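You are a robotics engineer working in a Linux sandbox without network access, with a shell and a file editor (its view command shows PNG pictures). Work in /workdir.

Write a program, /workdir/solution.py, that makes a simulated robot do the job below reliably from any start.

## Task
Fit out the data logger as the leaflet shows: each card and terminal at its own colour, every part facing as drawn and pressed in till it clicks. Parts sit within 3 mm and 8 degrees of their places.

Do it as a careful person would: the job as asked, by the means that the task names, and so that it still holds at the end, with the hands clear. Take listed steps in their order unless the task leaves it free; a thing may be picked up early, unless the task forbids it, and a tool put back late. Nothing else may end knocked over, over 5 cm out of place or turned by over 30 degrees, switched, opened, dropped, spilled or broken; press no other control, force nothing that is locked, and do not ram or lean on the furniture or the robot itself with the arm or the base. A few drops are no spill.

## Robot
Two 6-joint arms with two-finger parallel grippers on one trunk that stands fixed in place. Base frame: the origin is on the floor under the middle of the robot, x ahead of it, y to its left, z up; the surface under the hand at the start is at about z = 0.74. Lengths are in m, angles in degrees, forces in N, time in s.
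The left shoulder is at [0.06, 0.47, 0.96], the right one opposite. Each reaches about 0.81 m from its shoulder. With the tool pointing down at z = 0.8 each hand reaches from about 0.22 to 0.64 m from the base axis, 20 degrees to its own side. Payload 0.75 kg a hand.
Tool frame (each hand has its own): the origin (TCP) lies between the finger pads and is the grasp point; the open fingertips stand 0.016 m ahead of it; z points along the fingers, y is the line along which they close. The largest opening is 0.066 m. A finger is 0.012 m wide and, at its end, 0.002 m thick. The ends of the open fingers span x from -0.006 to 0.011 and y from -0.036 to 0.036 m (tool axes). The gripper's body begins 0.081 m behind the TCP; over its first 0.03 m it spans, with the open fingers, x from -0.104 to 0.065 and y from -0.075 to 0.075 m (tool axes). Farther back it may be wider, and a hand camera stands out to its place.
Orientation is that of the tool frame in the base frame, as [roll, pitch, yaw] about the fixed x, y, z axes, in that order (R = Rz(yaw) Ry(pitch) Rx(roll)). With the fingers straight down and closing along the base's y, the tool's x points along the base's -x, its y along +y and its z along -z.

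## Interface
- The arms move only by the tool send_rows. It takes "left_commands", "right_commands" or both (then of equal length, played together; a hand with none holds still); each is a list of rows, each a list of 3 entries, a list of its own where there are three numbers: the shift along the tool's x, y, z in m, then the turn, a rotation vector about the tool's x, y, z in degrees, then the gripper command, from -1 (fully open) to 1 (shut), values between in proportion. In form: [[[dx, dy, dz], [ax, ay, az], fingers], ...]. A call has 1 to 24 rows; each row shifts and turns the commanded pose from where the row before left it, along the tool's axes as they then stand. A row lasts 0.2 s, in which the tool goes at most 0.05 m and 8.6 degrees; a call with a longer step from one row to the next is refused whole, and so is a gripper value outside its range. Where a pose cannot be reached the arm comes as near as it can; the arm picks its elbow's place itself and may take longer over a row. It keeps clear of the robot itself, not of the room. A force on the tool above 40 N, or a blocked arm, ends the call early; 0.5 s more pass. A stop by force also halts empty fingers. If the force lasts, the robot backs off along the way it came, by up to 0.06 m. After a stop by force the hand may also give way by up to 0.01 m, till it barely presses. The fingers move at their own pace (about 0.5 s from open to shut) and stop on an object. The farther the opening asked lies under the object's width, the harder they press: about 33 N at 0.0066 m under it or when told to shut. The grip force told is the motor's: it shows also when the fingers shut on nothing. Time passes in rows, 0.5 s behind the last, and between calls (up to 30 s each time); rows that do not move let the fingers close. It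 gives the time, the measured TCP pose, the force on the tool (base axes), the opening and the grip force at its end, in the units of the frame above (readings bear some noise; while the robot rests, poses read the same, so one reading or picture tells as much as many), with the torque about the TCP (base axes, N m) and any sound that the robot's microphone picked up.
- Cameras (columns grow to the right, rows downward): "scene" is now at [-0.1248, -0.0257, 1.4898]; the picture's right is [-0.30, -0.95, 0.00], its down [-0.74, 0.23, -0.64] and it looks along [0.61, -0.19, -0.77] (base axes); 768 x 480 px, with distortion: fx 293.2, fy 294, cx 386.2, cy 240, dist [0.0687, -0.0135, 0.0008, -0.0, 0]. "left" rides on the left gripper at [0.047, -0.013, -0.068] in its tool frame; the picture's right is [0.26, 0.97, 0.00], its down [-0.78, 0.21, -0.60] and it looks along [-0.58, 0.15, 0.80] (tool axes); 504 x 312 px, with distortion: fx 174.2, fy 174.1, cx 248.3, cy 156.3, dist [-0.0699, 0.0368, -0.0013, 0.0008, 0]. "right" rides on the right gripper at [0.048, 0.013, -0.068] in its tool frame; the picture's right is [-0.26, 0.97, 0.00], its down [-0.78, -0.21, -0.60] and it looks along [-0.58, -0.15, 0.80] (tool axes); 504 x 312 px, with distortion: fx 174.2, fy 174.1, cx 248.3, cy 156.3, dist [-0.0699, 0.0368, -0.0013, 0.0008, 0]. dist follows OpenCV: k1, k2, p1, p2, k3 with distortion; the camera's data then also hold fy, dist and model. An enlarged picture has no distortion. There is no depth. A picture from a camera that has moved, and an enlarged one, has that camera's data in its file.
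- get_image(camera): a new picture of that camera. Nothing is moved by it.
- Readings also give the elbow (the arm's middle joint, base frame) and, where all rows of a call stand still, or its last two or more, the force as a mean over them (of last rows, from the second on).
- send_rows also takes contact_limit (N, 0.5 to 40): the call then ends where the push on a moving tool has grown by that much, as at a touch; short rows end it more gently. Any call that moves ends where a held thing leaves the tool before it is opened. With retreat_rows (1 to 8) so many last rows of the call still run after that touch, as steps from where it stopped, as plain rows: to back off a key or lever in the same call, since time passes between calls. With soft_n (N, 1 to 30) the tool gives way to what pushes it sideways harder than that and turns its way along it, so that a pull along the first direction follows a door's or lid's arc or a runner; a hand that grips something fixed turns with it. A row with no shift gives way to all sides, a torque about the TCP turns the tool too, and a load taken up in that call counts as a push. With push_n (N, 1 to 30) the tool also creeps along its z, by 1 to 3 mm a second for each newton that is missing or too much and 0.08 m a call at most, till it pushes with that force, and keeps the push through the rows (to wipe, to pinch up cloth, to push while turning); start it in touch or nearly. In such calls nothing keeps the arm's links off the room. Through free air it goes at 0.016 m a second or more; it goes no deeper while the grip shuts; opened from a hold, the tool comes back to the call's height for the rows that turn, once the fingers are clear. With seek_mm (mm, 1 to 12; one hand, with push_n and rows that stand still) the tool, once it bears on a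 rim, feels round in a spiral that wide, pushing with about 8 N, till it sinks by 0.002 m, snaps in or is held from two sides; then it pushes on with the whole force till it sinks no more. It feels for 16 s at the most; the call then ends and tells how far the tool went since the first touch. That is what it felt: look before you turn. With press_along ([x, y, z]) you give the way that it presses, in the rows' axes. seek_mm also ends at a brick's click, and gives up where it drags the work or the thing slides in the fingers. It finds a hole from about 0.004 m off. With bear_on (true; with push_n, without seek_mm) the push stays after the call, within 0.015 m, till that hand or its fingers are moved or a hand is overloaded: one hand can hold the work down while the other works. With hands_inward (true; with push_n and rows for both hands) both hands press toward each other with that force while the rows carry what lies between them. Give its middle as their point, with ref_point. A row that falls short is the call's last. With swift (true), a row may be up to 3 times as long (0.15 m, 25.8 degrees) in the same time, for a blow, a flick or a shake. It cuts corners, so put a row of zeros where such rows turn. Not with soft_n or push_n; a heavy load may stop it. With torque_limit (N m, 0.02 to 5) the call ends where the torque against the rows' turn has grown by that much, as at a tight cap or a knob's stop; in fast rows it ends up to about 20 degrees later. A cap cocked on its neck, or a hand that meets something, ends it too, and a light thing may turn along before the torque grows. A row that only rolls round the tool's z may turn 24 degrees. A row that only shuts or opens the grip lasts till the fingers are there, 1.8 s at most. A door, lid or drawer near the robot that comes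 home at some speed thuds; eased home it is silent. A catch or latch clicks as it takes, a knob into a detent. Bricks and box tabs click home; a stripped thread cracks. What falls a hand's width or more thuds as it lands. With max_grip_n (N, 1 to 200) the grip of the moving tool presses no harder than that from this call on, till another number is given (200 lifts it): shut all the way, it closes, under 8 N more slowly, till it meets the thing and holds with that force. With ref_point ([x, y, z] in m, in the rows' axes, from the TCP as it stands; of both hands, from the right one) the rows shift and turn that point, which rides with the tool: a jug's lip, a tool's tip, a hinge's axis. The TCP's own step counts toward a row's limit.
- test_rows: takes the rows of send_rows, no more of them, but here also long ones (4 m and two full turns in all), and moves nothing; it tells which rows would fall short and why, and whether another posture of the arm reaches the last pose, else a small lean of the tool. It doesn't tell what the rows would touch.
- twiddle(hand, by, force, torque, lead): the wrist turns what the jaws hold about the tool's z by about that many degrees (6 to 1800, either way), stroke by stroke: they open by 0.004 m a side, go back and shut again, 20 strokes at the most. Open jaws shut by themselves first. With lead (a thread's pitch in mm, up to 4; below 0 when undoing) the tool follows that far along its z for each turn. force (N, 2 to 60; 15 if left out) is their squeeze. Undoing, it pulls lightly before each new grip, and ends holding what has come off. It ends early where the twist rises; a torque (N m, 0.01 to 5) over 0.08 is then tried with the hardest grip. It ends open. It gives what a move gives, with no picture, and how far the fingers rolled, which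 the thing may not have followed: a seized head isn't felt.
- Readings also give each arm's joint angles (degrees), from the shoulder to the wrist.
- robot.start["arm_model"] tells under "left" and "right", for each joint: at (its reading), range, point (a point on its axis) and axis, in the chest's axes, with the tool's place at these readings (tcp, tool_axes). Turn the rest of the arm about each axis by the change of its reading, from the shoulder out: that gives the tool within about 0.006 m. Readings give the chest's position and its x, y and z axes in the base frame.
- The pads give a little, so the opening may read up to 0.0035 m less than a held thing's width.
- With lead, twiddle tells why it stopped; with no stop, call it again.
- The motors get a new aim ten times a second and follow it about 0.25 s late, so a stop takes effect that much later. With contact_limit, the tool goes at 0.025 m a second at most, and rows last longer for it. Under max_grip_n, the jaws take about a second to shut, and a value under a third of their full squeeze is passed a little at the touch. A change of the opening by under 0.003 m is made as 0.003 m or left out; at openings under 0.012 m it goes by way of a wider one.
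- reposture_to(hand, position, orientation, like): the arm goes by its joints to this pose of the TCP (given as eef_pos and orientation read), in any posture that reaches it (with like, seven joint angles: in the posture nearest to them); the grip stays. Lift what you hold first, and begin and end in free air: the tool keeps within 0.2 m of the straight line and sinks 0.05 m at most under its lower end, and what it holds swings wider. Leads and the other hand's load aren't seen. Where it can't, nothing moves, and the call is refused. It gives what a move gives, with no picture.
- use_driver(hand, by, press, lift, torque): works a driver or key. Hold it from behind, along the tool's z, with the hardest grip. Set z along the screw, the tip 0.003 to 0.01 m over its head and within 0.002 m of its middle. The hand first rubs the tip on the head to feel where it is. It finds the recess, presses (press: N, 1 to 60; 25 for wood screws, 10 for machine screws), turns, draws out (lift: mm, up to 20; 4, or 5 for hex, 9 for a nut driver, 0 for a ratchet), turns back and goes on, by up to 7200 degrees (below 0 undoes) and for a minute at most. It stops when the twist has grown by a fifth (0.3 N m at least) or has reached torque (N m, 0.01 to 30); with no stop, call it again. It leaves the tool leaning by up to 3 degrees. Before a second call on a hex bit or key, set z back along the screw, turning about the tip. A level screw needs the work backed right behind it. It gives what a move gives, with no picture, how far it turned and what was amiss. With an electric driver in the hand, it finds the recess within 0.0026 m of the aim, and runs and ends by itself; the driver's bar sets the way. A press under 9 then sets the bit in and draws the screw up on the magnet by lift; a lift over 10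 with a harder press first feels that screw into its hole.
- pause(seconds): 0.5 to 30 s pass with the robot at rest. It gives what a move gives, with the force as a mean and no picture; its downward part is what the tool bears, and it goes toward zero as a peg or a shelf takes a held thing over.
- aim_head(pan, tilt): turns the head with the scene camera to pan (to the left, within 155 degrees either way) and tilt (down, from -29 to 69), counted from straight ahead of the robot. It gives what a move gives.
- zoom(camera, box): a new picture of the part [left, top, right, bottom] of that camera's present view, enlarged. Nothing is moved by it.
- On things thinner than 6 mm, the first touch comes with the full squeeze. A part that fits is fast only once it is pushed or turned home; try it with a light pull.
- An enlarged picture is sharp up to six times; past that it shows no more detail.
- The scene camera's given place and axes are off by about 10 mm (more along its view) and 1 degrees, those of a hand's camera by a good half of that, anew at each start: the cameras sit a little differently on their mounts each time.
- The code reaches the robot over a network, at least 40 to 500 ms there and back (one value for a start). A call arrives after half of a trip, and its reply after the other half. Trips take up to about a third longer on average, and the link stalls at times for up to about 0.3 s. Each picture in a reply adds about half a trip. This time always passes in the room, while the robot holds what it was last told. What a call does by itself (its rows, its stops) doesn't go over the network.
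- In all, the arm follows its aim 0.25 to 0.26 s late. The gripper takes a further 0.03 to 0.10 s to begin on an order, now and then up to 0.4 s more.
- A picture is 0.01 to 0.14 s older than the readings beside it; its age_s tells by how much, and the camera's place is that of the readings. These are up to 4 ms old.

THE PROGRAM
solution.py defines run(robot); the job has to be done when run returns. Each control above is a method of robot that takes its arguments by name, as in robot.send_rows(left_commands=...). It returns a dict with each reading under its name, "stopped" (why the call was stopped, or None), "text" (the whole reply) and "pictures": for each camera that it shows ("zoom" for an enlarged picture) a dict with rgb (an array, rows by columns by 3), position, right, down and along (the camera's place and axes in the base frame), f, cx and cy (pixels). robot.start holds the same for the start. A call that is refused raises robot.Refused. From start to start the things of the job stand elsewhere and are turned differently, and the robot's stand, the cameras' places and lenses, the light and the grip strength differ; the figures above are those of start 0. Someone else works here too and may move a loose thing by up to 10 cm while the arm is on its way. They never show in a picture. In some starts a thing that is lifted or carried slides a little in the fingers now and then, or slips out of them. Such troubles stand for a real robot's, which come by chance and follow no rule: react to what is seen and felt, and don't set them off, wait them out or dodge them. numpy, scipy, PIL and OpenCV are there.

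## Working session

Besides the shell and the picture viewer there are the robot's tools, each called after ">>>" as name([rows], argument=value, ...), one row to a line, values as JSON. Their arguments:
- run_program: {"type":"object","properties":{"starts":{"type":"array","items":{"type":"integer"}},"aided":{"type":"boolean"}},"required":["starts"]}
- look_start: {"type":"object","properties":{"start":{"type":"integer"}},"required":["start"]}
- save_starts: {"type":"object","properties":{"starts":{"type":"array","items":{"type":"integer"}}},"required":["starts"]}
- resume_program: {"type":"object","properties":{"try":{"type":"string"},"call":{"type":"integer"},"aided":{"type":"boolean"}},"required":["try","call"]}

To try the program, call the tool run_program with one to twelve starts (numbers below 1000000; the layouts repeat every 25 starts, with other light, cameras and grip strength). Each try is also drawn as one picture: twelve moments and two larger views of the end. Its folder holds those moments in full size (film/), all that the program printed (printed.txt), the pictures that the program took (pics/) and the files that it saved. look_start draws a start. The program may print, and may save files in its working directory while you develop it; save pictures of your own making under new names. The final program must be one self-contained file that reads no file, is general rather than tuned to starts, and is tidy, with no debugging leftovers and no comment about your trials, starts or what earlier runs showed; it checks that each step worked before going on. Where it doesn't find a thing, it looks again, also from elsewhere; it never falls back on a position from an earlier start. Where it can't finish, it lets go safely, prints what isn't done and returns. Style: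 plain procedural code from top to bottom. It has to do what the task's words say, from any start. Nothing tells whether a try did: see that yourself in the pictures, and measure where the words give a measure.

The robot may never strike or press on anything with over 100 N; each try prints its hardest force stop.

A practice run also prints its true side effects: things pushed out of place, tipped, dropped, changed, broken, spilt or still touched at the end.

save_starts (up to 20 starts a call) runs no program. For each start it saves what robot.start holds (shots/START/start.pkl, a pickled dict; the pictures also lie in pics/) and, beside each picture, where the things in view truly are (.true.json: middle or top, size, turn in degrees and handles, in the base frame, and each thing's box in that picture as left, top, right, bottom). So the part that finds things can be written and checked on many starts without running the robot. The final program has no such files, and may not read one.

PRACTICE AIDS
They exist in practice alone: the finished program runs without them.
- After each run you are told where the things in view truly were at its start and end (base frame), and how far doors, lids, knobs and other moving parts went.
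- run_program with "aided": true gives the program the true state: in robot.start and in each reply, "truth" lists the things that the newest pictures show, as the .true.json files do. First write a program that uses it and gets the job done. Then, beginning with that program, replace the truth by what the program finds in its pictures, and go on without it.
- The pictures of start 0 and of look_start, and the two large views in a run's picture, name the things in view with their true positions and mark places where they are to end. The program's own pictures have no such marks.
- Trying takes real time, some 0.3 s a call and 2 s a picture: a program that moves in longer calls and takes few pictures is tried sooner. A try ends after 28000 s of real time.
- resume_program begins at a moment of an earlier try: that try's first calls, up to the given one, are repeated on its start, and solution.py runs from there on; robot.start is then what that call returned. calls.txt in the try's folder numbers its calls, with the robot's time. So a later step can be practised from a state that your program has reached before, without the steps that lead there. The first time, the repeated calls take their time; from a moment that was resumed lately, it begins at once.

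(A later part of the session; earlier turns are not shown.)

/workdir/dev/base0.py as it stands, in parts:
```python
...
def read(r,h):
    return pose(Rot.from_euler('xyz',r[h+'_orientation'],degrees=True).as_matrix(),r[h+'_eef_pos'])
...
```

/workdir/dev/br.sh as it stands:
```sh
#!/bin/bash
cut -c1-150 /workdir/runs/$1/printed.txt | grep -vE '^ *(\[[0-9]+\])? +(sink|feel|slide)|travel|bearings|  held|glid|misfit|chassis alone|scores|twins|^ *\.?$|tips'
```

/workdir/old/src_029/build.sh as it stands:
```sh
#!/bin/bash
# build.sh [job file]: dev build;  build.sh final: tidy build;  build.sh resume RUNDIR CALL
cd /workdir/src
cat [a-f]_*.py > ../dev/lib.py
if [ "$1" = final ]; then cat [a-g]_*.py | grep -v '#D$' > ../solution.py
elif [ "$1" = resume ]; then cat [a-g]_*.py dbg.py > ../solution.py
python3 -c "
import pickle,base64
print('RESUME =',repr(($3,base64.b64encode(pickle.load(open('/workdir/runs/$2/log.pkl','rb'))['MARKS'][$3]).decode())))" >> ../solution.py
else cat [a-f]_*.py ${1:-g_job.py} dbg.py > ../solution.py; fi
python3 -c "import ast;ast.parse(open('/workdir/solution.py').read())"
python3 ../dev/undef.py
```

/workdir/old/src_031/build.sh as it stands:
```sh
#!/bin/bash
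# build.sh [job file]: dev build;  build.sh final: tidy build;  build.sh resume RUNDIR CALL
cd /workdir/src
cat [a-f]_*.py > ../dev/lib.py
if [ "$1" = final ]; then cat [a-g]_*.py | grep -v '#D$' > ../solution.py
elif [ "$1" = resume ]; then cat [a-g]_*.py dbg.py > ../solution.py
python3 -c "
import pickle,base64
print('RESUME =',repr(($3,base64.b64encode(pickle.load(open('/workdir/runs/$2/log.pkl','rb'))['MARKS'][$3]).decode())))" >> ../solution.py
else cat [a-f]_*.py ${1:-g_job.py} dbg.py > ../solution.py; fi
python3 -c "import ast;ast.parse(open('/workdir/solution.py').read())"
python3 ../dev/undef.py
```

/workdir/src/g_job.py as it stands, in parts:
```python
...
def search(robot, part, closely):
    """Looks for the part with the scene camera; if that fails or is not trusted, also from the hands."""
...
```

>>> run_program(starts=[53,54,31,33,37,39])

```text
start 53: the program ran to its end; ended at 1508 s after 1084 calls; force stops 0; side effects: none; picture: runs/044_start53/film.png
truly, at the start (base frame, m): power card middle [0.543, 0.137, 0.785], turned -90.0 degrees; processor card middle [0.543, 0.217, 0.785], turned -90.0 degrees; input card middle [0.543, 0.097, 0.785], turned -90.0 degrees; memory card middle [0.543, 0.177, 0.785], turned -90.0 degrees; card retainer middle [0.597, -0.302, 0.753], turned -153.0 degrees; radio module middle [0.683, -0.072, 0.764], turned 4.0 degrees; two way terminal middle [0.453, -0.251, 0.754], turned 16.0 degrees; three way terminal middle [0.423, -0.215, 0.754], turned -102.0 degrees; four way terminal middle [0.43, -0.334, 0.754], turned -45.0 degrees; red work t-shirt middle [0.527, -0.512, 0.784], its own corners (two of the hem, then the upper outer ends) [[0.433, -0.52, 0.743], [0.537, -0.494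, 0.742], [0.446, -0.637, 0.752], [0.459, -0.453, 0.741]], the middle of its top edge [0.636, -0.544, 0.744], 12% lying open; logger chassis middle [0.543, -0.045, 0.793], turned -90.0 degrees
truly, at the end (base frame, m): power card middle [0.564, 0.017, 0.807], turned -91.0 degrees; processor card middle [0.564, -0.012, 0.807], turned -90.0 degrees; input card middle [0.564, -0.039, 0.807], turned -90.0 degrees; memory card middle [0.564, -0.067, 0.807], turned -89.0 degrees; card retainer middle [0.588, -0.025, 0.836], turned 90.0 degrees; radio module middle [0.572, -0.121, 0.795], turned -90.0 degrees; two way terminal middle [0.494, 0.017, 0.782], turned -90.0 degrees; three way terminal middle [0.494, -0.027, 0.782], turned -90.0 degrees; four way terminal middle [0.494, -0.079, 0.782], turned -90.0 degrees; red work t-shirt middle [0.527, -0.512, 0.784], its own corners (two of the hem, then the upper outer ends) [[0.433, -0.52, 0.743], [0.537, -0.494, 0.742], [0.446, -0.637, 0.752], [0.459, -0.453, 0.741]], the middle of its top edge [0.636, -0.544, 0.744], 12% lying open
                                                                                                                                                                                                                                                                                                                                                                                                                                                                                                                                                                                                                                                                                                                                                                                                                                                                                                                                                                                                                                                                                                                                                                                                                                                                                                                                                 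                                                                                                                                                                                                                                                                                                                                                                                                                                                                                                                                                                                                                                                                                                                                                                                                                                                                                                                                                                                                                                                                                                                                                                                                     .
cpu 158 pictures 181 calls 1084 not done []

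start 54: the program ran to its end; ended at 1327 s after 949 calls; force stops 0; side effects: none; picture: runs/044_start54/film.png
truly, at the start (base frame, m): power card middle [0.543, 0.187, 0.785], turned -90.0 degrees; processor card middle [0.543, 0.267, 0.785], turned -90.0 degrees; input card middle [0.543, 0.147, 0.785], turned -90.0 degrees; memory card middle [0.543, 0.227, 0.785], turned -90.0 degrees; card retainer middle [0.595, -0.227, 0.753], turned -38.0 degrees; radio module middle [0.392, 0.099, 0.764], turned 160.0 degrees; two way terminal middle [0.448, -0.211, 0.754], turned -112.0 degrees; three way terminal middle [0.418, -0.129, 0.754], turned 57.0 degrees; four way terminal middle [0.431, -0.265, 0.754], turned -175.0 degrees; logger chassis middle [0.543, 0.005, 0.793], turned -90.0 degrees; logger assembly jig middle [0.535, 0.005, 0.755], turned -90.0 degrees; red work t-shirt middle [0.527, -0.462, 0.784], its own corners (two of the hem, then the upper outer ends) [[0.434, -0.47, 0.743], [0.537, -0.444, 0.742], [0.446, -0.587, 0.752], [0.459, -0.403, 0.741]], the middle of its top edge [0.636, -0.493, 0.744], 12% lying open
truly, at the end (base frame, m): power card middle [0.564, 0.066, 0.807], turned -90.0 degrees; processor card middle [0.564, 0.038, 0.807], turned -90.0 degrees; input card middle [0.564, 0.01, 0.808], turned -90.0 degrees; memory card middle [0.564, -0.018, 0.808], turned -90.0 degrees; card retainer middle [0.588, 0.024, 0.836], turned 90.0 degrees; radio module middle [0.572, -0.072, 0.795], turned -90.0 degrees; two way terminal middle [0.494, 0.066, 0.782], turned -90.0 degrees; three way terminal middle [0.494, 0.022, 0.782], turned -90.0 degrees; four way terminal middle [0.494, -0.03, 0.782],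 turned -90.0 degrees; red work t-shirt middle [0.527, -0.462, 0.784], its own corners (two of the hem, then the upper outer ends) [[0.434, -0.47, 0.743], [0.537, -0.444, 0.742], [0.446, -0.587, 0.752], [0.459, -0.403, 0.741]], the middle of its top edge [0.636, -0.493, 0.744], 12% lying open
                                                                                                                                                                                                                                                                                                                                                                                                                                                                                                                                                                                                                                                                                                                                                                                                                                                                                                                                                                                                                                                                                                                                                                                                                                                                                                                                                                                                                                                                                                                                                                                                                                                                                                                                                                                                                                                                                                                                                                                                                                                                                                                                                                                          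                                                                                                                                                                                                                                                                                                                                                             .
cpu 187 pictures 163 calls 949 not done []

start 31: the program ran to its end; ended at 1523 s after 1127 calls; force stops 0; side effects: none; picture: runs/044_start31/film.png
truly, at the start (base frame, m): power card middle [0.543, 0.187, 0.785], turned -90.0 degrees; processor card middle [0.543, 0.267, 0.785], turned -90.0 degrees; input card middle [0.543, 0.147, 0.785], turned -90.0 degrees; memory card middle [0.543, 0.227, 0.785], turned -90.0 degrees; card retainer middle [0.632, -0.267, 0.753], turned -12.0 degrees; radio module middle [0.416, 0.094, 0.76], turned -81.0 degrees; two way terminal middle [0.456, -0.129, 0.754], turned -94.0 degrees; three way terminal middle [0.427, -0.078, 0.754], turned 66.0 degrees; four way terminal middle [0.511, -0.242, 0.754], turned 18.0 degrees; logger chassis middle [0.543, 0.005, 0.793], turned -90.0 degrees; logger assembly jig middle [0.535, 0.005, 0.755], turned -90.0 degrees
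truly, at the end (base frame, m): power card middle [0.565, 0.065, 0.808], turned -90.0 degrees; processor card middle [0.565, 0.037, 0.807], turned -90.0 degrees; input card middle [0.565, 0.009, 0.807], turned -90.0 degrees; memory card middle [0.565, -0.018, 0.807], turned -90.0 degrees; card retainer middle [0.589, 0.024, 0.836], turned 90.0 degrees; radio module middle [0.573, -0.072, 0.795], turned -90.0 degrees; two way terminal middle [0.495, 0.066, 0.782], turned -90.0 degrees; three way terminal middle [0.495, 0.022, 0.782], turned -90.0 degrees; four way terminal middle [0.495, -0.03, 0.782], turned -90.0 degrees; red work t-shirt middle [0.527, -0.462, 0.784], its own corners (two of the hem, then the upper outer ends) [[0.433, -0.47, 0.743], [0.537, -0.444, 0.742], [0.446, -0.587, 0.752], [0.459, -0.403, 0.741]], the middle of its top edge [0.636, -0.494, 0.744], 12% lying open
                                                                                                                                                                                                                                                                                                                                                                                                                                                                                                                                                                                                                                                                                                                                                                                                                                                                                                                                                                                                                                                                                                                                                                                                                                                                                                                                                                                                                                                                                                                                                       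                                                                                                                                                                                                                                                                                                                                                                                                                                                                                                                                                                                                                                                                                                                                                                                                                                                                                                                                                                                               .
cpu 162 pictures 193 calls 1127 not done []

start 33: the program ran to its end; ended at 1621 s after 1241 calls; force stops 0; side effects: none; picture: runs/044_start33/film.png
truly, at the start (base frame, m): power card middle [0.543, 0.137, 0.785], turned -90.0 degrees; processor card middle [0.543, 0.217, 0.785], turned -90.0 degrees; input card middle [0.543, 0.097, 0.785], turned -90.0 degrees; memory card middle [0.543, 0.177, 0.785], turned -90.0 degrees; card retainer middle [0.585, -0.195, 0.753], turned 164.0 degrees; radio module middle [0.67, -0.278, 0.752], turned 45.0 degrees; two way terminal middle [0.515, -0.291, 0.754], turned -13.0 degrees; three way terminal middle [0.365, -0.165, 0.746], turned -106.0 degrees; four way terminal middle [0.398, -0.309, 0.75], turned -21.0 degrees; red work t-shirt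 middle [0.527, -0.512, 0.784], its own corners (two of the hem, then the upper outer ends) [[0.433, -0.52, 0.743], [0.537, -0.494, 0.742], [0.446, -0.637, 0.752], [0.459, -0.453, 0.741]], the middle of its top edge [0.636, -0.544, 0.744], 12% lying open; logger chassis middle [0.543, -0.045, 0.793], turned -90.0 degrees; logger assembly jig middle [0.535, -0.045, 0.755], turned -90.0 degrees; yellow bench cloth middle [0.738, 0.645, 0.764], its own corners [[0.802, 0.673, 0.742], [0.807, 0.585, 0.761], [0.679, 0.571, 0.754], [0.803, 0.756, 0.741]], 17% lying open
truly, at the end (base frame, m): power card middle [0.565, 0.016, 0.807], turned -90.0 degrees; processor card middle [0.565, -0.012, 0.808], turned -90.0 degrees; input card middle [0.565, -0.039, 0.807], turned -90.0 degrees; memory card middle [0.565, -0.068, 0.808], turned -90.0 degrees; card retainer middle [0.589, -0.026, 0.836], turned 90.0 degrees; radio module middle [0.573, -0.122, 0.795], turned -90.0 degrees; two way terminal middle [0.495, 0.016, 0.782], turned -90.0 degrees; three way terminal middle [0.495, -0.028, 0.782], turned -90.0 degrees; four way terminal middle [0.495, -0.08, 0.782], turned -90.0 degrees; red work t-shirt middle [0.527, -0.512, 0.784], its own corners (two of the hem, then the upper outer ends) [[0.433, -0.52, 0.743], [0.537, -0.494, 0.742], [0.446, -0.637, 0.752], [0.459, -0.453, 0.741]], the middle of its top edge [0.636, -0.544, 0.744], 12% lying open
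                                                                                                                                                                                                                                                                                                                                                                                                                                                                                                                                                                                                                                                                                                                                                                                                                                                                                                                                                                                                                                                                                                                                                                                                                                                                                                                                                                                                                                                                                                                                                                                                                                                                                                                                                                                                                                                                                                                                                                                                                                                                                                                                                                                                                                                                                                                                                                                                                                                                                                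                                                      .
cpu 200 pictures 217 calls 1241 not done []

start 37: the program ran to its end; ended at 1316 s after 1052 calls; force stops 0; side effects: none; picture: runs/044_start37/film.png
truly, at the start (base frame, m): power card middle [0.543, 0.187, 0.785], turned -90.0 degrees; processor card middle [0.543, 0.267, 0.785], turned -90.0 degrees; input card middle [0.543, 0.147, 0.785], turned -90.0 degrees; memory card middle [0.543, 0.227, 0.785], turned -90.0 degrees; card retainer middle [0.64, -0.238, 0.753], turned 116.0 degrees; radio module middle [0.556, -0.224, 0.76], turned 97.0 degrees; two way terminal middle [0.409, -0.213, 0.751], turned -137.0 degrees; three way terminal middle [0.42, -0.108, 0.754], turned 105.0 degrees; four way terminal middle [0.505, -0.266, 0.754], turned 59.0 degrees; logger chassis middle [0.543, 0.005, 0.793], turned -90.0 degrees; logger assembly jig middle [0.535, 0.005, 0.755], turned -90.0 degrees; red work t-shirt middle [0.527, -0.462, 0.784], its own corners (two of the hem, then the upper outer ends) [[0.433, -0.47, 0.743], [0.537, -0.444, 0.742], [0.446, -0.587, 0.752], [0.459, -0.403, 0.741]], the middle of its top edge [0.636, -0.494, 0.744], 12% lying open
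truly, at the end (base frame, m): power card middle [0.564, 0.067, 0.807], turned -90.0 degrees; processor card middle [0.564, 0.038, 0.807], turned -90.0 degrees; input card middle [0.564, 0.011, 0.807], turned -90.0 degrees; memory card middle [0.564, -0.018, 0.807], turned -90.0 degrees; card retainer middle [0.588, 0.025, 0.836], turned -90.0 degrees; radio module middle [0.572, -0.071, 0.795], turned -90.0 degrees; two way terminal middle [0.494, 0.067, 0.782], turned -90.0 degrees; three way terminal middle [0.494, 0.023, 0.782], turned -90.0 degrees; four way terminal middle [0.494, -0.029, 0.782], turned -90.0 degrees; red work t-shirt middle [0.527, -0.462, 0.784], its own corners (two of the hem, then the upper outer ends) [[0.433, -0.47, 0.743], [0.537, -0.444, 0.742], [0.446, -0.587, 0.752], [0.459, -0.403, 0.741]], the middle of its top edge [0.636, -0.494, 0.744], 12% lying open
                                                                                                                                                                                                                                                                                                                                                                                                                                                                                                                                                                                                                                                                                                                                                                                                                                                                                                                                                                                                                                                                                                                                                                                                                                                                                                                                                                                                                                                                                                                                                     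                                                                                                                                                                                                                                                                                                                                                                                                                                                                                                                                                                                                                                                                                                                                                                                                                                                                                                                                                                                                 .
cpu 165 pictures 184 calls 1052 not done []

start 39: the program ran to its end; ended at 1475 s after 912 calls; force stops 0; side effects: none; picture: runs/044_start39/film.png
truly, at the start (base frame, m): power card middle [0.543, 0.187, 0.785], turned -90.0 degrees; processor card middle [0.543, 0.267, 0.785], turned -90.0 degrees; input card middle [0.543, 0.147, 0.785], turned -90.0 degrees; memory card middle [0.543, 0.227, 0.785], turned -90.0 degrees; card retainer middle [0.547, -0.223, 0.753], turned -153.0 degrees; radio module middle [0.671, -0.089, 0.752], turned 4.0 degrees; two way terminal middle [0.429, -0.125, 0.754], turned -54.0 degrees; three way terminal middle [0.406, -0.069, 0.751], turned 36.0 degrees; four way terminal middle [0.35, -0.166, 0.746], turned 71.0 degrees; logger chassis middle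 [0.543, 0.005, 0.793], turned -90.0 degrees; logger assembly jig middle [0.535, 0.005, 0.755], turned -90.0 degrees
truly, at the end (base frame, m): power card middle [0.565, 0.067, 0.808], turned -90.0 degrees; processor card middle [0.565, 0.038, 0.807], turned -90.0 degrees; input card middle [0.564, 0.01, 0.807], turned -90.0 degrees; memory card middle [0.564, -0.018, 0.807], turned -90.0 degrees; card retainer middle [0.588, 0.024, 0.836], turned 90.0 degrees; radio module middle [0.572, -0.072, 0.795], turned -90.0 degrees; two way terminal middle [0.494, 0.066, 0.782], turned -90.0 degrees; three way terminal middle [0.494, 0.022, 0.782], turned -90.0 degrees; four way terminal middle [0.494, -0.03, 0.782], turned -90.0 degrees; red work t-shirt middle [0.527, -0.462, 0.784], its own corners (two of the hem, then the upper outer ends) [[0.433, -0.47, 0.743], [0.537, -0.444, 0.742], [0.446, -0.587, 0.752], [0.459, -0.403, 0.741]], the middle of its top edge [0.636, -0.494, 0.744], 12% lying open
                                                                                                                                                                                                                                                                                                                                                                                                                                                                                                                                                                                                                                                                                                                                                                                                                                                                                                                                                                                                                                                                                                                                                                                                                                                                                                                                                                                                                                   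                                                                                                                                                                                                                                                                                                                                                                                                                                                                                                                                                                                                                                                                                                                                                                                                                                                                                                                                                                                                                                                                                                                    .
cpu 151 pictures 160 calls 912 not done []
```

```bash
cd /workdir; for r in runs/044_*; do echo "== $r"; awk '/== card retainer/{f=1} /== radio/{f=0} f' $r/printed.txt | awk '/plan card retainer.*home/{g=1; getline; print $1,$2,$3,$4,$5,$6} g&&/misfit/{m=$0} g&&/^  slid|sunk to|heard|swing/{if(m!=""){printf "   %s ->", m; m=""}; print $1,$2,$3,$4,$5}' | cut -c1-110; done 2>/dev/null | head -120; dev/br.sh 044_start53 | grep -A12 "plan radio" | head -40
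```

```text
== runs/044_start31
left tips [ 0. -54. 5.]
     misfit [1.5 8.2] [-2.4 -0.1  0.4] ->slid 3.8 of 2.0 effort
     misfit [2.2 2.6] [-4.7  0.2  0.5] ->swing [2.1 2.2] [1.1 1.2
swing [1.2 1.2] [0.8 0.6
swing [1. 1.3] [0.7 0.4
     misfit [1.2 2.1] [-2.8  0.3  0. ] ->swing [1.4 1.9] [1. 0.8
swing [1.4 2.4] [0.9 0.8
swing [1.1 2.2] [0.8 0.7
     misfit [1.1 2.5] [-2.1  0.2 -0.1] ->sunk to [1.3 1.5] [2.8
slid -0.4 of -9.5 effort
heard snap   
slid -1.1 of -10.1 effort
== runs/044_start33
right tips [ 0. 40. 5.]
     misfit [0.9 4. ] [ 2.1  0.4 -0.1] ->swing [0.8 3.2] [ 0.3
swing [0.4 3.5] [ 0.3
swing [0.5 3.4] [ 0.4
     misfit [0.7 3.4] [ 1.  -0.   0.3] ->sunk to [0.5 3.1] [-2.
heard snap   
slid -1.5 of -11.1 effort
== runs/044_start37
left tips [ 0. 40. 5.]
     misfit [0.9 4.3] [-0.5  0.7  0. ] ->heard snap   
sunk to [0.8 1.2] [
== runs/044_start39
left tips [ 0. -40. 5.]
     misfit [1.  3.8] [-1.8  1.   0.4] ->swing [1.4 4.2] [0.9 0.6
swing [1. 3.8] [1. 0.3
swing [1.3 3.7] [1.1 0.5
     misfit [0.6 2.9] [-2.4  0.  -0.1] ->swing [0.8 3.3] [ 0.3
swing [0.8 3.5] [ 0.7
swing [0.8 3.3] [ 0.7
     misfit [1.  3.5] [-2.3  0.1 -0. ] ->sunk to [1.2 4.4] [-12.2
heard snap   
slid -0.7 of -12.4 effort
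== runs/044_start53
right tips [ 0. 54. 5.]
     misfit [1.5 3.1] [-0.1 -0.2 -0. ] ->sunk to [0.5 1.7] [-12.7
slid -2.4 of -9.7 effort
heard snap   
slid -1.2 of -9.5 effort
== runs/044_start54
left tips [ 0. -54. 5.]
left tips [ 0. 54. 5.]
     misfit [1.  4.3] [-0.3  0.1  0.4] ->sunk to [1.2 2.6] [-11.3
heard snap   
slid -4.8 of -10.6 effort
  plan radio module 21.3 12.3 (0, -32) [330. -60. 740.]
  hidden [0.85 0.32 0.38] [False False False]
 [98]  seen [-0.8  0.1 -0.  -0.8 -0.4 -0. ] [0.66] 0.61
  at grip [-0.6 -0.3 -3.3] [-0.3  0.5 -0. ]
  gripped 9.3 of 8.0
  down [0.7 1.1] [-1.6 -1.3  6.6]
== memory card
-- call 71 cpu 70
  found memory card 0.66 [525.1 167.7 796.1] [-0.  0. -0.] True inf
  plan memory card 11.1 0.9 (0, 0) [548.   8. 776.]
  hidden [0.   0.   0.99] [False False False]
 [110]  seen [ 0.2  0.4  1.2  0.5 -0.4 -0.1] [0.75] 0.74
  at grip [ 0.7 -0.3  0.6] [0.4 0.2 0.5]
--
  plan radio module 0.6 0.3 (0, 0) home
  hidden [0.   0.   0.13] [False False  True]
 [235]  seen [ 0.6  3.2  0.6  0.6 -1.  -0.3] [0.64] 0.67
  at grip [ 0.3 -0.3 -0.2] [-0.6  0.6  0.3]
  gripped 22.7 of 24.0
  sunk to [0.6 2.1] [ 0.4 -0.2  8.4]
  heard snap
  slid -1.2 of -10.1 effort 13.4 [ 2.4  1.3 16. ] [-0.3 -0.1]
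== two way terminal
-- call 735 cpu 118
  found two way terminal 0.77 [ 436.  -259.7  754.4] [ 80. -61.  80.] False 3.5
 [254] [255] [256] [257] [258]  seen [-0.1  0.9 -2.2 -0.4 -0.6 -0.6] [0.76 0.78 0.36 0.37 0.46] 0.79
  plan two way terminal 10.2 3.2 (0, 10) [330. -60. 740.]
```

```bash
cd /workdir/dev; python3 st.py 44 2>/dev/null | cut -c1-170 | head -130
```

```text
044_start31
   memory ca home                   l [-8 0 62] [0.81 -0. -0.59] up0.81          looks 3 ups 0 calls 80 SNAP
   input car home                   l [-18 0 62] [0.74 -0. -0.67] up0.75         looks 3 ups 0 calls 88 SNAP
   processor home                   l [-18 0 62] [0.74 -0. -0.67] up0.74         looks 3 ups 0 calls 92 SNAP
   power car home                   l [-18 0 62] [0.74 -0. -0.67] up0.74         looks 3 ups 0 calls 83 SNAP
   card reta [320 0 740]            r [0 0 5] [0. 0.31 -0.95] up-0.31            looks 1 ups 0 calls 39 
   card reta home                   l [0 -54 5] [-0. -0.74 -0.67] up0.74         looks 7 ups 1 calls 117 
   card reta                                                                     looks 0 ups 0 calls 23 tip SNAP
   radio mod [330 72 752]           l [0 0 12] [-0. -0. -1.] up0.0               looks 1 ups 0 calls 43 
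   radio mod home                   r [0 0 12] [0. 0.81 -0.59] up-0.59           looks 3 ups 0 calls 59 SNAP
   two way t [320 0 740]            r [0 0 14] [0. 0.74 -0.67] up-0.66           looks 1 ups 0 calls 43 
   two way t home                   l [0 0 14] [0.31 -0. -0.95] up-0.3           looks 9 ups 2 calls 126 SNAP
   three way [324 -70 746]          r [0 0 14] [0. 0. -1.] up0.01                looks 1 ups 0 calls 55 jig
   three way [340 150 740]          l [0 0 14] [0.37 0.64 -0.67] up-0.66         looks 1 ups 0 calls 42 
   three way home                   l [0 0 14] [0.41 -0. -0.91] up-0.41          looks 3 ups 0 calls 62 SNAP
   four way  [324 -70 746]          r [0 0 14] [0. 0. -1.] up-0.02               looks 1 ups 0 calls 41 
   four way  [330 60 740]           l [0 0 14] [-0. -0.74 -0.67] up-0.67         looks 1 ups 0 calls 42 
   four way  home                   r [0 0 14] [0.41 -0. -0.91] up-0.41          looks 3 ups 0 calls 62 SNAP
044_start33
   memory ca [581 -12 776]          l [-8 0 62] [0.81 -0.01 -0.59] up0.81        looks 3 ups 0 calls 91 
   memory ca home                   r [-1 0 62] [0.74 -0.01 -0.67] up0.77        looks 3 ups 0 calls 92 SNAP
   input car [581 -12 776]          l [-1 0 62] [0.81 -0.01 -0.59] up0.81        looks 3 ups 0 calls 68 
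   input car home                   r [-18 0 62] [0.74 -0.01 -0.67] up0.75       looks 3 ups 0 calls 92 SNAP
   processor home                   l [-18 0 62] [0.74 -0.01 -0.67] up0.74       looks 3 ups 0 calls 82 SNAP
   power car home                   l [-18 0 62] [0.74 -0.01 -0.67] up0.74       looks 7 ups 1 calls 131 SNAP
   card reta [330 -60 740]          r [0 0 5] [-0. -0.21 -0.98] up0.21           looks 1 ups 0 calls 37 
   card reta home                   r [0 40 5] [0.01 0.74 -0.67] up0.74          looks 4 ups 0 calls 80 SNAP
   radio mod home                   r [0 0 12] [0.01 0.81 -0.59] up-0.59         looks 3 ups 0 calls 62 SNAP
   two way t [310 -6 746]           r [0 0 14] [0. 0. -1.] up0.0                 looks 1 ups 0 calls 52 
   two way t [340 150 740]          l [0 0 14] [-0.37 -0.64 -0.67] up-0.67       looks 1 ups 0 calls 42 
   two way t home                   l [0 0 14] [0.5 -0. -0.87] up-0.5            looks 9 ups 2 calls 138 SNAP
   three way [340 -150 740]         r [0 0 14] [0. 0.74 -0.67] up-0.66           looks 1 ups 0 calls 40 jig
   three way home                   r [0 0 14] [0.41 -0. -0.91] up-0.41          looks 3 ups 0 calls 56 SNAP
   four way  [324 -70 746]          r [0 0 12] [0. 0. -1.] up0.01                looks 1 ups 0 calls 49 
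   four way  [330 60 740]           l [0 0 14] [-0. -0.74 -0.67] up-0.67         looks 1 ups 0 calls 40 
   four way  home                   r [0 0 14] [0.21 -0. -0.98] up0.22           looks 3 ups 0 calls 59 SNAP
044_start37
   memory ca home                   l [-8 0 62] [0.81 0.01 -0.59] up0.81         looks 3 ups 0 calls 83 SNAP
   input car home                   l [-18 0 62] [0.74 0. -0.67] up0.75          looks 7 ups 2 calls 147 SNAP
   processor home                   l [-18 0 62] [0.74 0. -0.67] up0.74          looks 3 ups 0 calls 88 SNAP
   power car home                   l [-18 0 62] [0.74 0. -0.67] up0.75          looks 3 ups 0 calls 85 SNAP
   card reta (0, 10) [320 0 740]    r [0 0 5] [0. 0.1 -0.99] up-0.1              looks 1 ups 0 calls 38 
   card reta home                   l [0 40 5] [0. -0.74 -0.67] up0.74           looks 3 ups 0 calls 53 SNAP
   radio mod home                   r [0 0 12] [-0.01 0.81 -0.59] up-0.6         looks 3 ups 0 calls 59 SNAP
   two way t [340 -162 748]         r [0 0 12] [0.59 0. -0.81] up0.51            looks 1 ups 0 calls 50 
   two way t home                   l [0 0 14] [0. -0.74 -0.67] up-0.67          looks 3 ups 0 calls 75 SNAP
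   three way [314 10 746]           r [0 0 14] [0. -0. -1.] up-0.0               looks 1 ups 0 calls 59 
   three way [330 -60 740]          r [0 0 14] [0. 0.74 -0.67] up-0.66           looks 1 ups 0 calls 43 
   three way home                   l [0 0 14] [0.41 0. -0.91] up-0.41           looks 3 ups 0 calls 62 SNAP
   four way  [314 10 746]           r [0 0 14] [0. -0. -1.] up0.03               looks 0 ups 0 calls 26 WIDTH
   four way  [346 -260 746]         r [0 0 14] [-0.05 0.09 -0.99] up-0.13        looks 1 ups 0 calls 42 
   four way  [340 -250 740]         r [0 0 14] [0. 0.74 -0.67] up-0.66           looks 1 ups 0 calls 45 
   four way  home                   r [0 0 14] [0.41 0. -0.91] up-0.42           looks 3 ups 0 calls 65 SNAP
044_start39
   memory ca home                   l [-8 0 62] [0.81 -0. -0.59] up0.81          looks 3 ups 0 calls 81 SNAP
   input car home                   l [-8 0 62] [0.74 -0. -0.67] up0.74          looks 3 ups 0 calls 79 SNAP
   processor home                   l [-8 0 62] [0.74 -0. -0.67] up0.75          looks 3 ups 0 calls 86 SNAP
   power car home                   l [-1 0 62] [0.5 -0. -0.87] up-0.5           looks 4 ups 0 calls 94 SNAP
   card reta [320 0 740]            r [0 0 5] [-0. -0. -1.] up-0.0               looks 1 ups 0 calls 40 
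   card reta home                   l [0 -40 5] [-0. -0.74 -0.67] up0.73         looks 5 ups 0 calls 73 SNAP
   radio mod home                   r [0 0 12] [0.5 -0. -0.87] up-0.5            looks 3 ups 0 calls 62 SNAP
   two way t [320 0 740]            r [0 0 14] [-0.33 0.58 -0.74] up0.76         looks 1 ups 0 calls 46 
   two way t home                   l [0 0 14] [0.21 -0. -0.98] up-0.22          looks 3 ups 0 calls 63 SNAP
   three way [330 -60 740]          r [0 0 14] [0. 0.74 -0.67] up-0.52           looks 1 ups 0 calls 50 
   three way home                   l [0 0 14] [0.41 -0. -0.91] up-0.42          looks 3 ups 0 calls 56 SNAP
   four way  [340 -150 740]         r [0 0 14] [0. 0.74 -0.67] up-0.66           looks 1 ups 0 calls 41 
   four way  home                   r [0 0 14] [0.41 -0. -0.91] up-0.42          looks 3 ups 0 calls 65 SNAP
044_start53
   memory ca [548 8 776]            l [-1 0 62] [0.74 -0.01 -0.67] up0.74        looks 3 ups 0 calls 72 
   memory ca home                   r [-1 0 62] [0.74 -0.01 -0.67] up0.77        looks 3 ups 0 calls 87 SNAP
   input car [548 8 776]            l [-1 0 62] [0.74 -0.01 -0.67] up0.75        looks 3 ups 0 calls 75 
   input car home                   r [-8 0 62] [0.74 -0.01 -0.67] up0.74        looks 3 ups 0 calls 81 SNAP
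   processor home                   l [-18 0 62] [0.81 -0.01 -0.59] up0.81       looks 3 ups 0 calls 83 SNAP
   power car home                   l [-8 0 62] [0.74 -0.01 -0.67] up0.74        looks 3 ups 0 calls 87 SNAP
   card reta [340 -250 740]         r [0 0 5] [0. 0.1 -0.99] up-0.11             looks 1 ups 0 calls 43 
   card reta home                   r [0 54 5] [0.01 0.67 -0.74] up-0.67         looks 3 ups 0 calls 58 
   card reta                                                                     looks 0 ups 0 calls 21 tip SNAP
   radio mod home                   r [0 0 13] [0.41 -0. -0.91] up-0.41          looks 3 ups 0 calls 57 SNAP
   two way t (0, 10) [330 -60 740]  r [0 0 14] [0. 0.74 -0.67] up-0.67           looks 1 ups 0 calls 46 
   two way t home                   l [0 0 14] [0.5 -0. -0.87] up-0.51           looks 3 ups 0 calls 60 SNAP
   three way [340 -250 740]         r [0 0 14] [0.37 0.64 -0.67] up-0.67         looks 1 ups 0 calls 49 
   three way home                   r [0 0 14] [0.41 -0. -0.91] up-0.39          looks 3 ups 0 calls 60 SNAP
   four way  (-15, 0) [330 -60 740] r [0 0 14] [0. 0.67 -0.74] up0.74            looks 1 ups 0 calls 62 
   four way  home                   r [0 0 14] [0.21 -0. -0.98] up-0.22          looks 3 ups 0 calls 72 SNAP
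044_start54
   memory ca home                   l [-18 0 62] [0.81 -0.01 -0.59] up0.81       looks 3 ups 0 calls 85 SNAP
   input car home                   l [-18 0 62] [0.74 -0.01 -0.67] up0.74       looks 3 ups 0 calls 87 SNAP
   processor home                   l [-18 0 62] [0.74 -0.01 -0.67] up0.74       looks 3 ups 0 calls 89 SNAP
   power car home                   l [-18 0 62] [0.74 -0.01 -0.67] up0.74       looks 3 ups 0 calls 85 SNAP
   card reta [320 0 740]            r [0 0 5] [0. 0.31 -0.95] up-0.31            looks 1 ups 0 calls 43 
   card reta home                   l [0 -54 5] [-0.01 -0.74 -0.67] up0.74       looks 0 ups 0 calls 26 STOP
   card reta home                   l [0 54 5] [-0.01 -0.74 -0.67] up0.74        looks 3 ups 0 calls 58 SNAP
   radio mod [320 0 740]            l [0 0 12] [-0. -0. -1.] up0.01              looks 1 ups 0 calls 43 
   radio mod home                   r [0 0 12] [0.5 -0.01 -0.87] up-0.5          looks 3 ups 0 calls 68 SNAP
   two way t [330 -60 740]          r [0 0 14] [0. 0.74 -0.67] up-0.67           looks 1 ups 0 calls 47 
   two way t home                   l [0 0 14] [0.31 -0. -0.95] up-0.32          looks 3 ups 0 calls 58 SNAP
   three way [330 -60 740]          r [0 0 14] [0. 0.74 -0.67] up-0.67           looks 1 ups 0 calls 49 
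   three way home                   l [0 0 14] [0.5 -0.01 -0.87] up-0.51         looks 3 ups 0 calls 65 SNAP
   four way  [340 -250 740]         r [0 0 14] [0.37 -0.64 -0.67] up-0.7         looks 1 ups 0 calls 43 
   four way  home                   r [0 0 14] [0.5 -0.01 -0.87] up-0.51         looks 3 ups 0 calls 70 SNAP
```

```bash
cd /workdir; grep -n -B12 -A8 "stop" runs/044_start54/printed.txt | cut -c1-170 | head -50; cat > dev/dist.py <<'E'
import re,glob,sys,numpy as np
for run in sorted(sum((glob.glob(f'/workdir/runs/{r}*_start*') for r in sys.argv[1:]),[])):
    last={};cur=None;out=[]
    try:lines=open(run+'/printed.txt').read().split('\n')
    except:continue
    for n,l in enumerate(lines):
        m=re.search(r'found ([a-z ]+?) (0\.\d+) \[([^\]]+)\]',l)
        if m:
            p=np.array(m[3].split(),float)
            if m[1] in last and np.linalg.norm(p-last[m[1]])>12:out.append((n,m[1],m[2],(p-last[m[1]]).round().tolist()))
            last[m[1]]=p;cur=m[1]
        m=re.search(r'plan ([a-z ]+?(?:card|retainer|module|terminal)) ',l)
        if m:cur=m[1]
        if re.search(r'at grip|drag \d|touched',l):last.pop(cur,None)
        if 'left the tool' in l or 'thud' in l or 'leaves' in l:out.append((n,l[:100]))
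    if out:print(run[-11:],out)
E
python3 dev/dist.py 02 03 04; grep -h -E "stop " runs/0[234]*/printed.txt | sed 's/.*\] //' | sed 's/[0-9.]\+/N/g' | sort | uniq -c
```

```text
454-    sink [2.7 5.9] [-2.6  0.4  5.9] [0.4 0.1 0.1] [-3.7  1.6  2.7] [-0.1 -0.3 -0.7 -0.1  0.2  0.1]
455-    sink [0.2 3.3] [-0.2 -0.1  3.3] [0.4 0.1 0.1] [-1.9  1.6  2.9] [-0.1 -0.2 -0.6  0.3  0.3 -0.4]
456-    sink [0.9 0.9] [ 0.5 -0.7  0.9] [ 0.2 -0.4 -0.1] [-1.6  0.5  3.3] [-0.2 -0.2 -0.5  0.1  0.3  0.1]
457-    sink [ 0.8 -0.4] [ 0.4  0.6 -0.4] [-0.   0.  -0.1] [-2.4  1.7  2. ] [ 0.1 -0.4 -0.5  0.  -0.   0.4]
458-    sink [ 0.6 -0.4] [ 0.2  0.5 -0.4] [-0.   0.1  0. ] [-1.9  2.8  1.9] [ 0.2 -0.4 -0.6  0.  -0.2  0.3]
459-    sink [ 0.3 12.1] [ 0.3 -0.  12.1] [ 0.2  0.2 -0. ] [-2.4  1.9  3.3] [ 0.2 -0.3 -0.5  0.4 -0.1 -0.1]
460-    sink [0.5 7.8] [-0.2  0.5  7.8] [0.2 0.2 0.1] [-1.1  3.2  2.9] [ 0.2 -0.4 -0.5  0.4 -0.2 -0.2]
461-    sink [0.5 3.4] [-0.5  0.   3.4] [0.3 0.2 0.1] [-2.6  2.4  2.6] [ 0.1 -0.4 -0.6  0.2  0.  -0.1]
462-    sink [0.2 0.8] [-0.1 -0.1  0.8] [0.4 0.1 0. ] [-1.8  2.3  2.5] [-0.  -0.3 -0.6  0.3  0.3 -0.3]
463-    sink [0.5 0.7] [ 0.3 -0.3  0.7] [0.3 0.1 0. ] [-2.   2.1  1.8] [-0.1 -0.2 -0.5  0.4  0.4 -0.5]
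464-  at grip [ 0.3 -0.3  0.7] [0.3 0.1 0. ]
465-  gripped 13.3 of 14
466:  stop left [-1.8  0.4 -0.2] [-0.  -2.   0.3  0.4 -0.2 -0.2] stopped in row 8 (left hand): the held thing left the tool; the commanded pose is now the measured one
467-  glid 30 [ 1.5 -2.2 31.7] [-0.3 -0.3 -0.4] 119.0
468-  glid 35 [ 1.1 -1.2 38.3] [-0.4 -0.5 -0.3] 119.0
469-  travel left [ -4. -19. 117.  -2.  84.  -6.] lift [0. 0. 0. 0.] short 0.0
470--- call 448 cpu 95
471- [204] [205]  scores card retainer [0.78 0.78 0.53 0.51 0.29]
472-  found card retainer 0.78 [319.3  14.6 745.5] [-0.  1.  0.] False inf
473-  drag? cost 0.0
474-  plan card retainer 6.6 2.8 (0, 0) home
/021_start0 [(395, '  stop: stopped in row 16 (right hand): the held thing left the tool; the commanded pose is now the ')]
/022_start0 [(562, 'card retainer', '0.54', [-161.0, -12.0, -94.0]), (801, 'three way terminal', '0.78', [-8.0, 2.0, 11.0])]
/022_start1 [(191, 'processor card', '0.59', [-0.0, -15.0, 4.0]), (202, 'processor card', '0.44', [-4.0, 13.0, 0.0])]
/022_start7 [(1878, 'two way terminal', '0.77', [-158.0, -40.0, -24.0]), (2229, '  stop: stopped in row 4 (left hand): the held thing left the tool; the commanded pose is now the me'), (2314, 'two way terminal', '0.78', [-148.0, -36.0, -30.0])]
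/025_start0 [(1071, 'three way terminal', '0.76', [22.0, 71.0, 0.0])]
/025_start3 [(1333, 'power card', '0.42', [-0.0, -17.0, -0.0])]
/025_start7 [(1325, 'two way terminal', '0.58', [-142.0, -26.0, -26.0])]
/026_start2 [(2077, 'two way terminal', '0.74', [58.0, 5.0, -0.0])]
/026_start8 [(740, 'card retainer', '0.41', [-11.0, -13.0, -1.0]), (753, 'card retainer', '0.47', [11.0, 13.0, -0.0])]
/027_start2 [(837, 'processor card', '0.43', [82.0, -46.0, -52.0]), (931, 'processor card', '0.62', [-80.0, 30.0, 51.0]), (959, 'processor card', '0.52', [-6.0, -18.0, 1.0]), (986, 'processor card', '0.55', [-19.0, -4.0, 17.0]), (991, 'processor card', '0.67', [18.0, 4.0, -15.0]), (1017, 'processor card', '0.55', [-6.0, -18.0, 2.0]), (1029, 'processor card', '0.59', [-8.0, 20.0, 12.0])]
/027_start5 [(731, 'card retainer', '0.49', [1.0, -118.0, -1.0]), (743, 'card retainer', '0.42', [1.0, 116.0, -2.0]), (749, 'card retainer', '0.49', [-13.0, -59.0, -2.0]), (772, 'card retainer', '0.47', [-10.0, -134.0, -3.0]), (784, 'card retainer', '0.44', [6.0, 141.0, 1.0]), (794, 'card retainer', '0.42', [50.0, -108.0, 6.0])]
/028_start1 [(1210, 'four way terminal', '0.75', [58.0, 65.0, 0.0])]
/028_start2 [(883, 'input card', '0.49', [-12.0, 7.0, 6.0]), (1161, 'input card', '0.46', [31.0, -27.0, -7.0]), (1175, 'input card', '0.53', [-29.0, 5.0, 12.0])]
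/028_start9 [(1453, 'four way terminal', '0.71', [37.0, -40.0, 0.0])]
029_start12 [(727, 'radio module', '0.67', [-59.0, 22.0, 0.0])]
029_start13 [(209, 'memory card', '0.42', [-19.0, -13.0, 24.0]), (2105, 'memory card', '0.51', [-11.0, 9.0, -41.0]), (2134, 'memory card', '0.42', [-5.0, -15.0, 26.0]), (2151, 'processor card', '0.41', [35.0, -10.0, -18.0])]
029_start16 [(746, 'two way terminal', '0.59', [2.0, 73.0, -0.0])]
031_start13 [(1251, 'four way terminal', '0.72', [-82.0, -28.0, -3.0])]
031_start20 [(568, 'card retainer', '0.43', [-253.0, 154.0, 6.0])]
031_start22 [(838, 'two way terminal', '0.76', [50.0, 18.0, -0.0])]
031_start24 [(561, '  stop right [ 2.2 -0.3  0.4] [-0.1 -2.8 -0.5  0.   0.7  0.5] stopped in row 8 (right hand): the hel')]
034_start20 [(30, 'card retainer', '0.64', [2.0, -13.0, -4.0]), (59, 'card retainer', '0.55', [-2.0, -13.0, -0.0]), (83, 'card retainer', '0.59', [-1.0, -18.0, 0.0])]
037_start20 [(17, 'card retainer', '0.42', [7.0, 52.0, -2.0])]
039_start27 [(419, '  stop right [-0.7 -1.4  0.1] [-0.  -2.3 -0.8  0.4  0.2 -0.3] stopped in row 10 (right hand): the he')]
044_start54 [(465, '  stop left [-1.8  0.4 -0.2] [-0.  -2.   0.3  0.4 -0.2 -0.2] stopped in row 8 (left hand): the held ')]
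      2 None
      1 stopped (right hand): the arm was blocked; the commanded pose is now the measured one
      4 stopped (right hand): the force on the tool passed its limit at N N (the readings are from after the stop); the commanded pose is now the measured one
      1 stopped in row N (left hand): the held thing left the tool; the commanded pose is now the measured one
      2 stopped in row N (right hand): the held thing left the tool; the commanded pose is now the measured one
      3 t: N
```

```bash
cd /workdir; ls; wc -l src/*.py solution.py; cat src/build.sh; ls runs | tail -8
```

```text
dev
old
pics
runs
shots
solution.py
src
start0
v
   153 src/a_shapes.py
   138 src/b_things.py
   199 src/c_vision.py
   310 src/d_arms.py
    68 src/dbg.py
   187 src/e_see.py
   227 src/e_seek.py
   278 src/f_plan.py
   353 src/g_job.py
    18 src/t0.py
    59 src/t1.py
    55 src/t2.py
    40 src/t3.py
    51 src/t4.py
    49 src/x1.py
     6 src/x2.py
  1913 solution.py
  4104 total
#!/bin/bash
# build.sh: dev build;  build.sh final: tidy build;  build.sh resume RUNDIR CALL [extra file]
cd /workdir/src
cat [a-f]_*.py > ../dev/lib.py
if [ "$1" = final ]; then cat [a-g]_*.py | grep -v '#D$' > ../solution.py
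elif [ "$1" = resume ]; then cat [a-g]_*.py $4 dbg.py > ../solution.py
python3 -c "
import pickle,base64
print()
print('RESUME =',repr(($3,base64.b64encode(pickle.load(open('/workdir/runs/$2/log.pkl','rb'))['MARKS'][$3]).decode())))" >> ../solution.py
else cat [a-g]_*.py $1 dbg.py > ../solution.py; fi
python3 -c "import ast;ast.parse(open('/workdir/solution.py').read())"
python3 ../dev/undef.py
042_start29
043_start29
044_start31
044_start33
044_start37
044_start39
044_start53
044_start54
```

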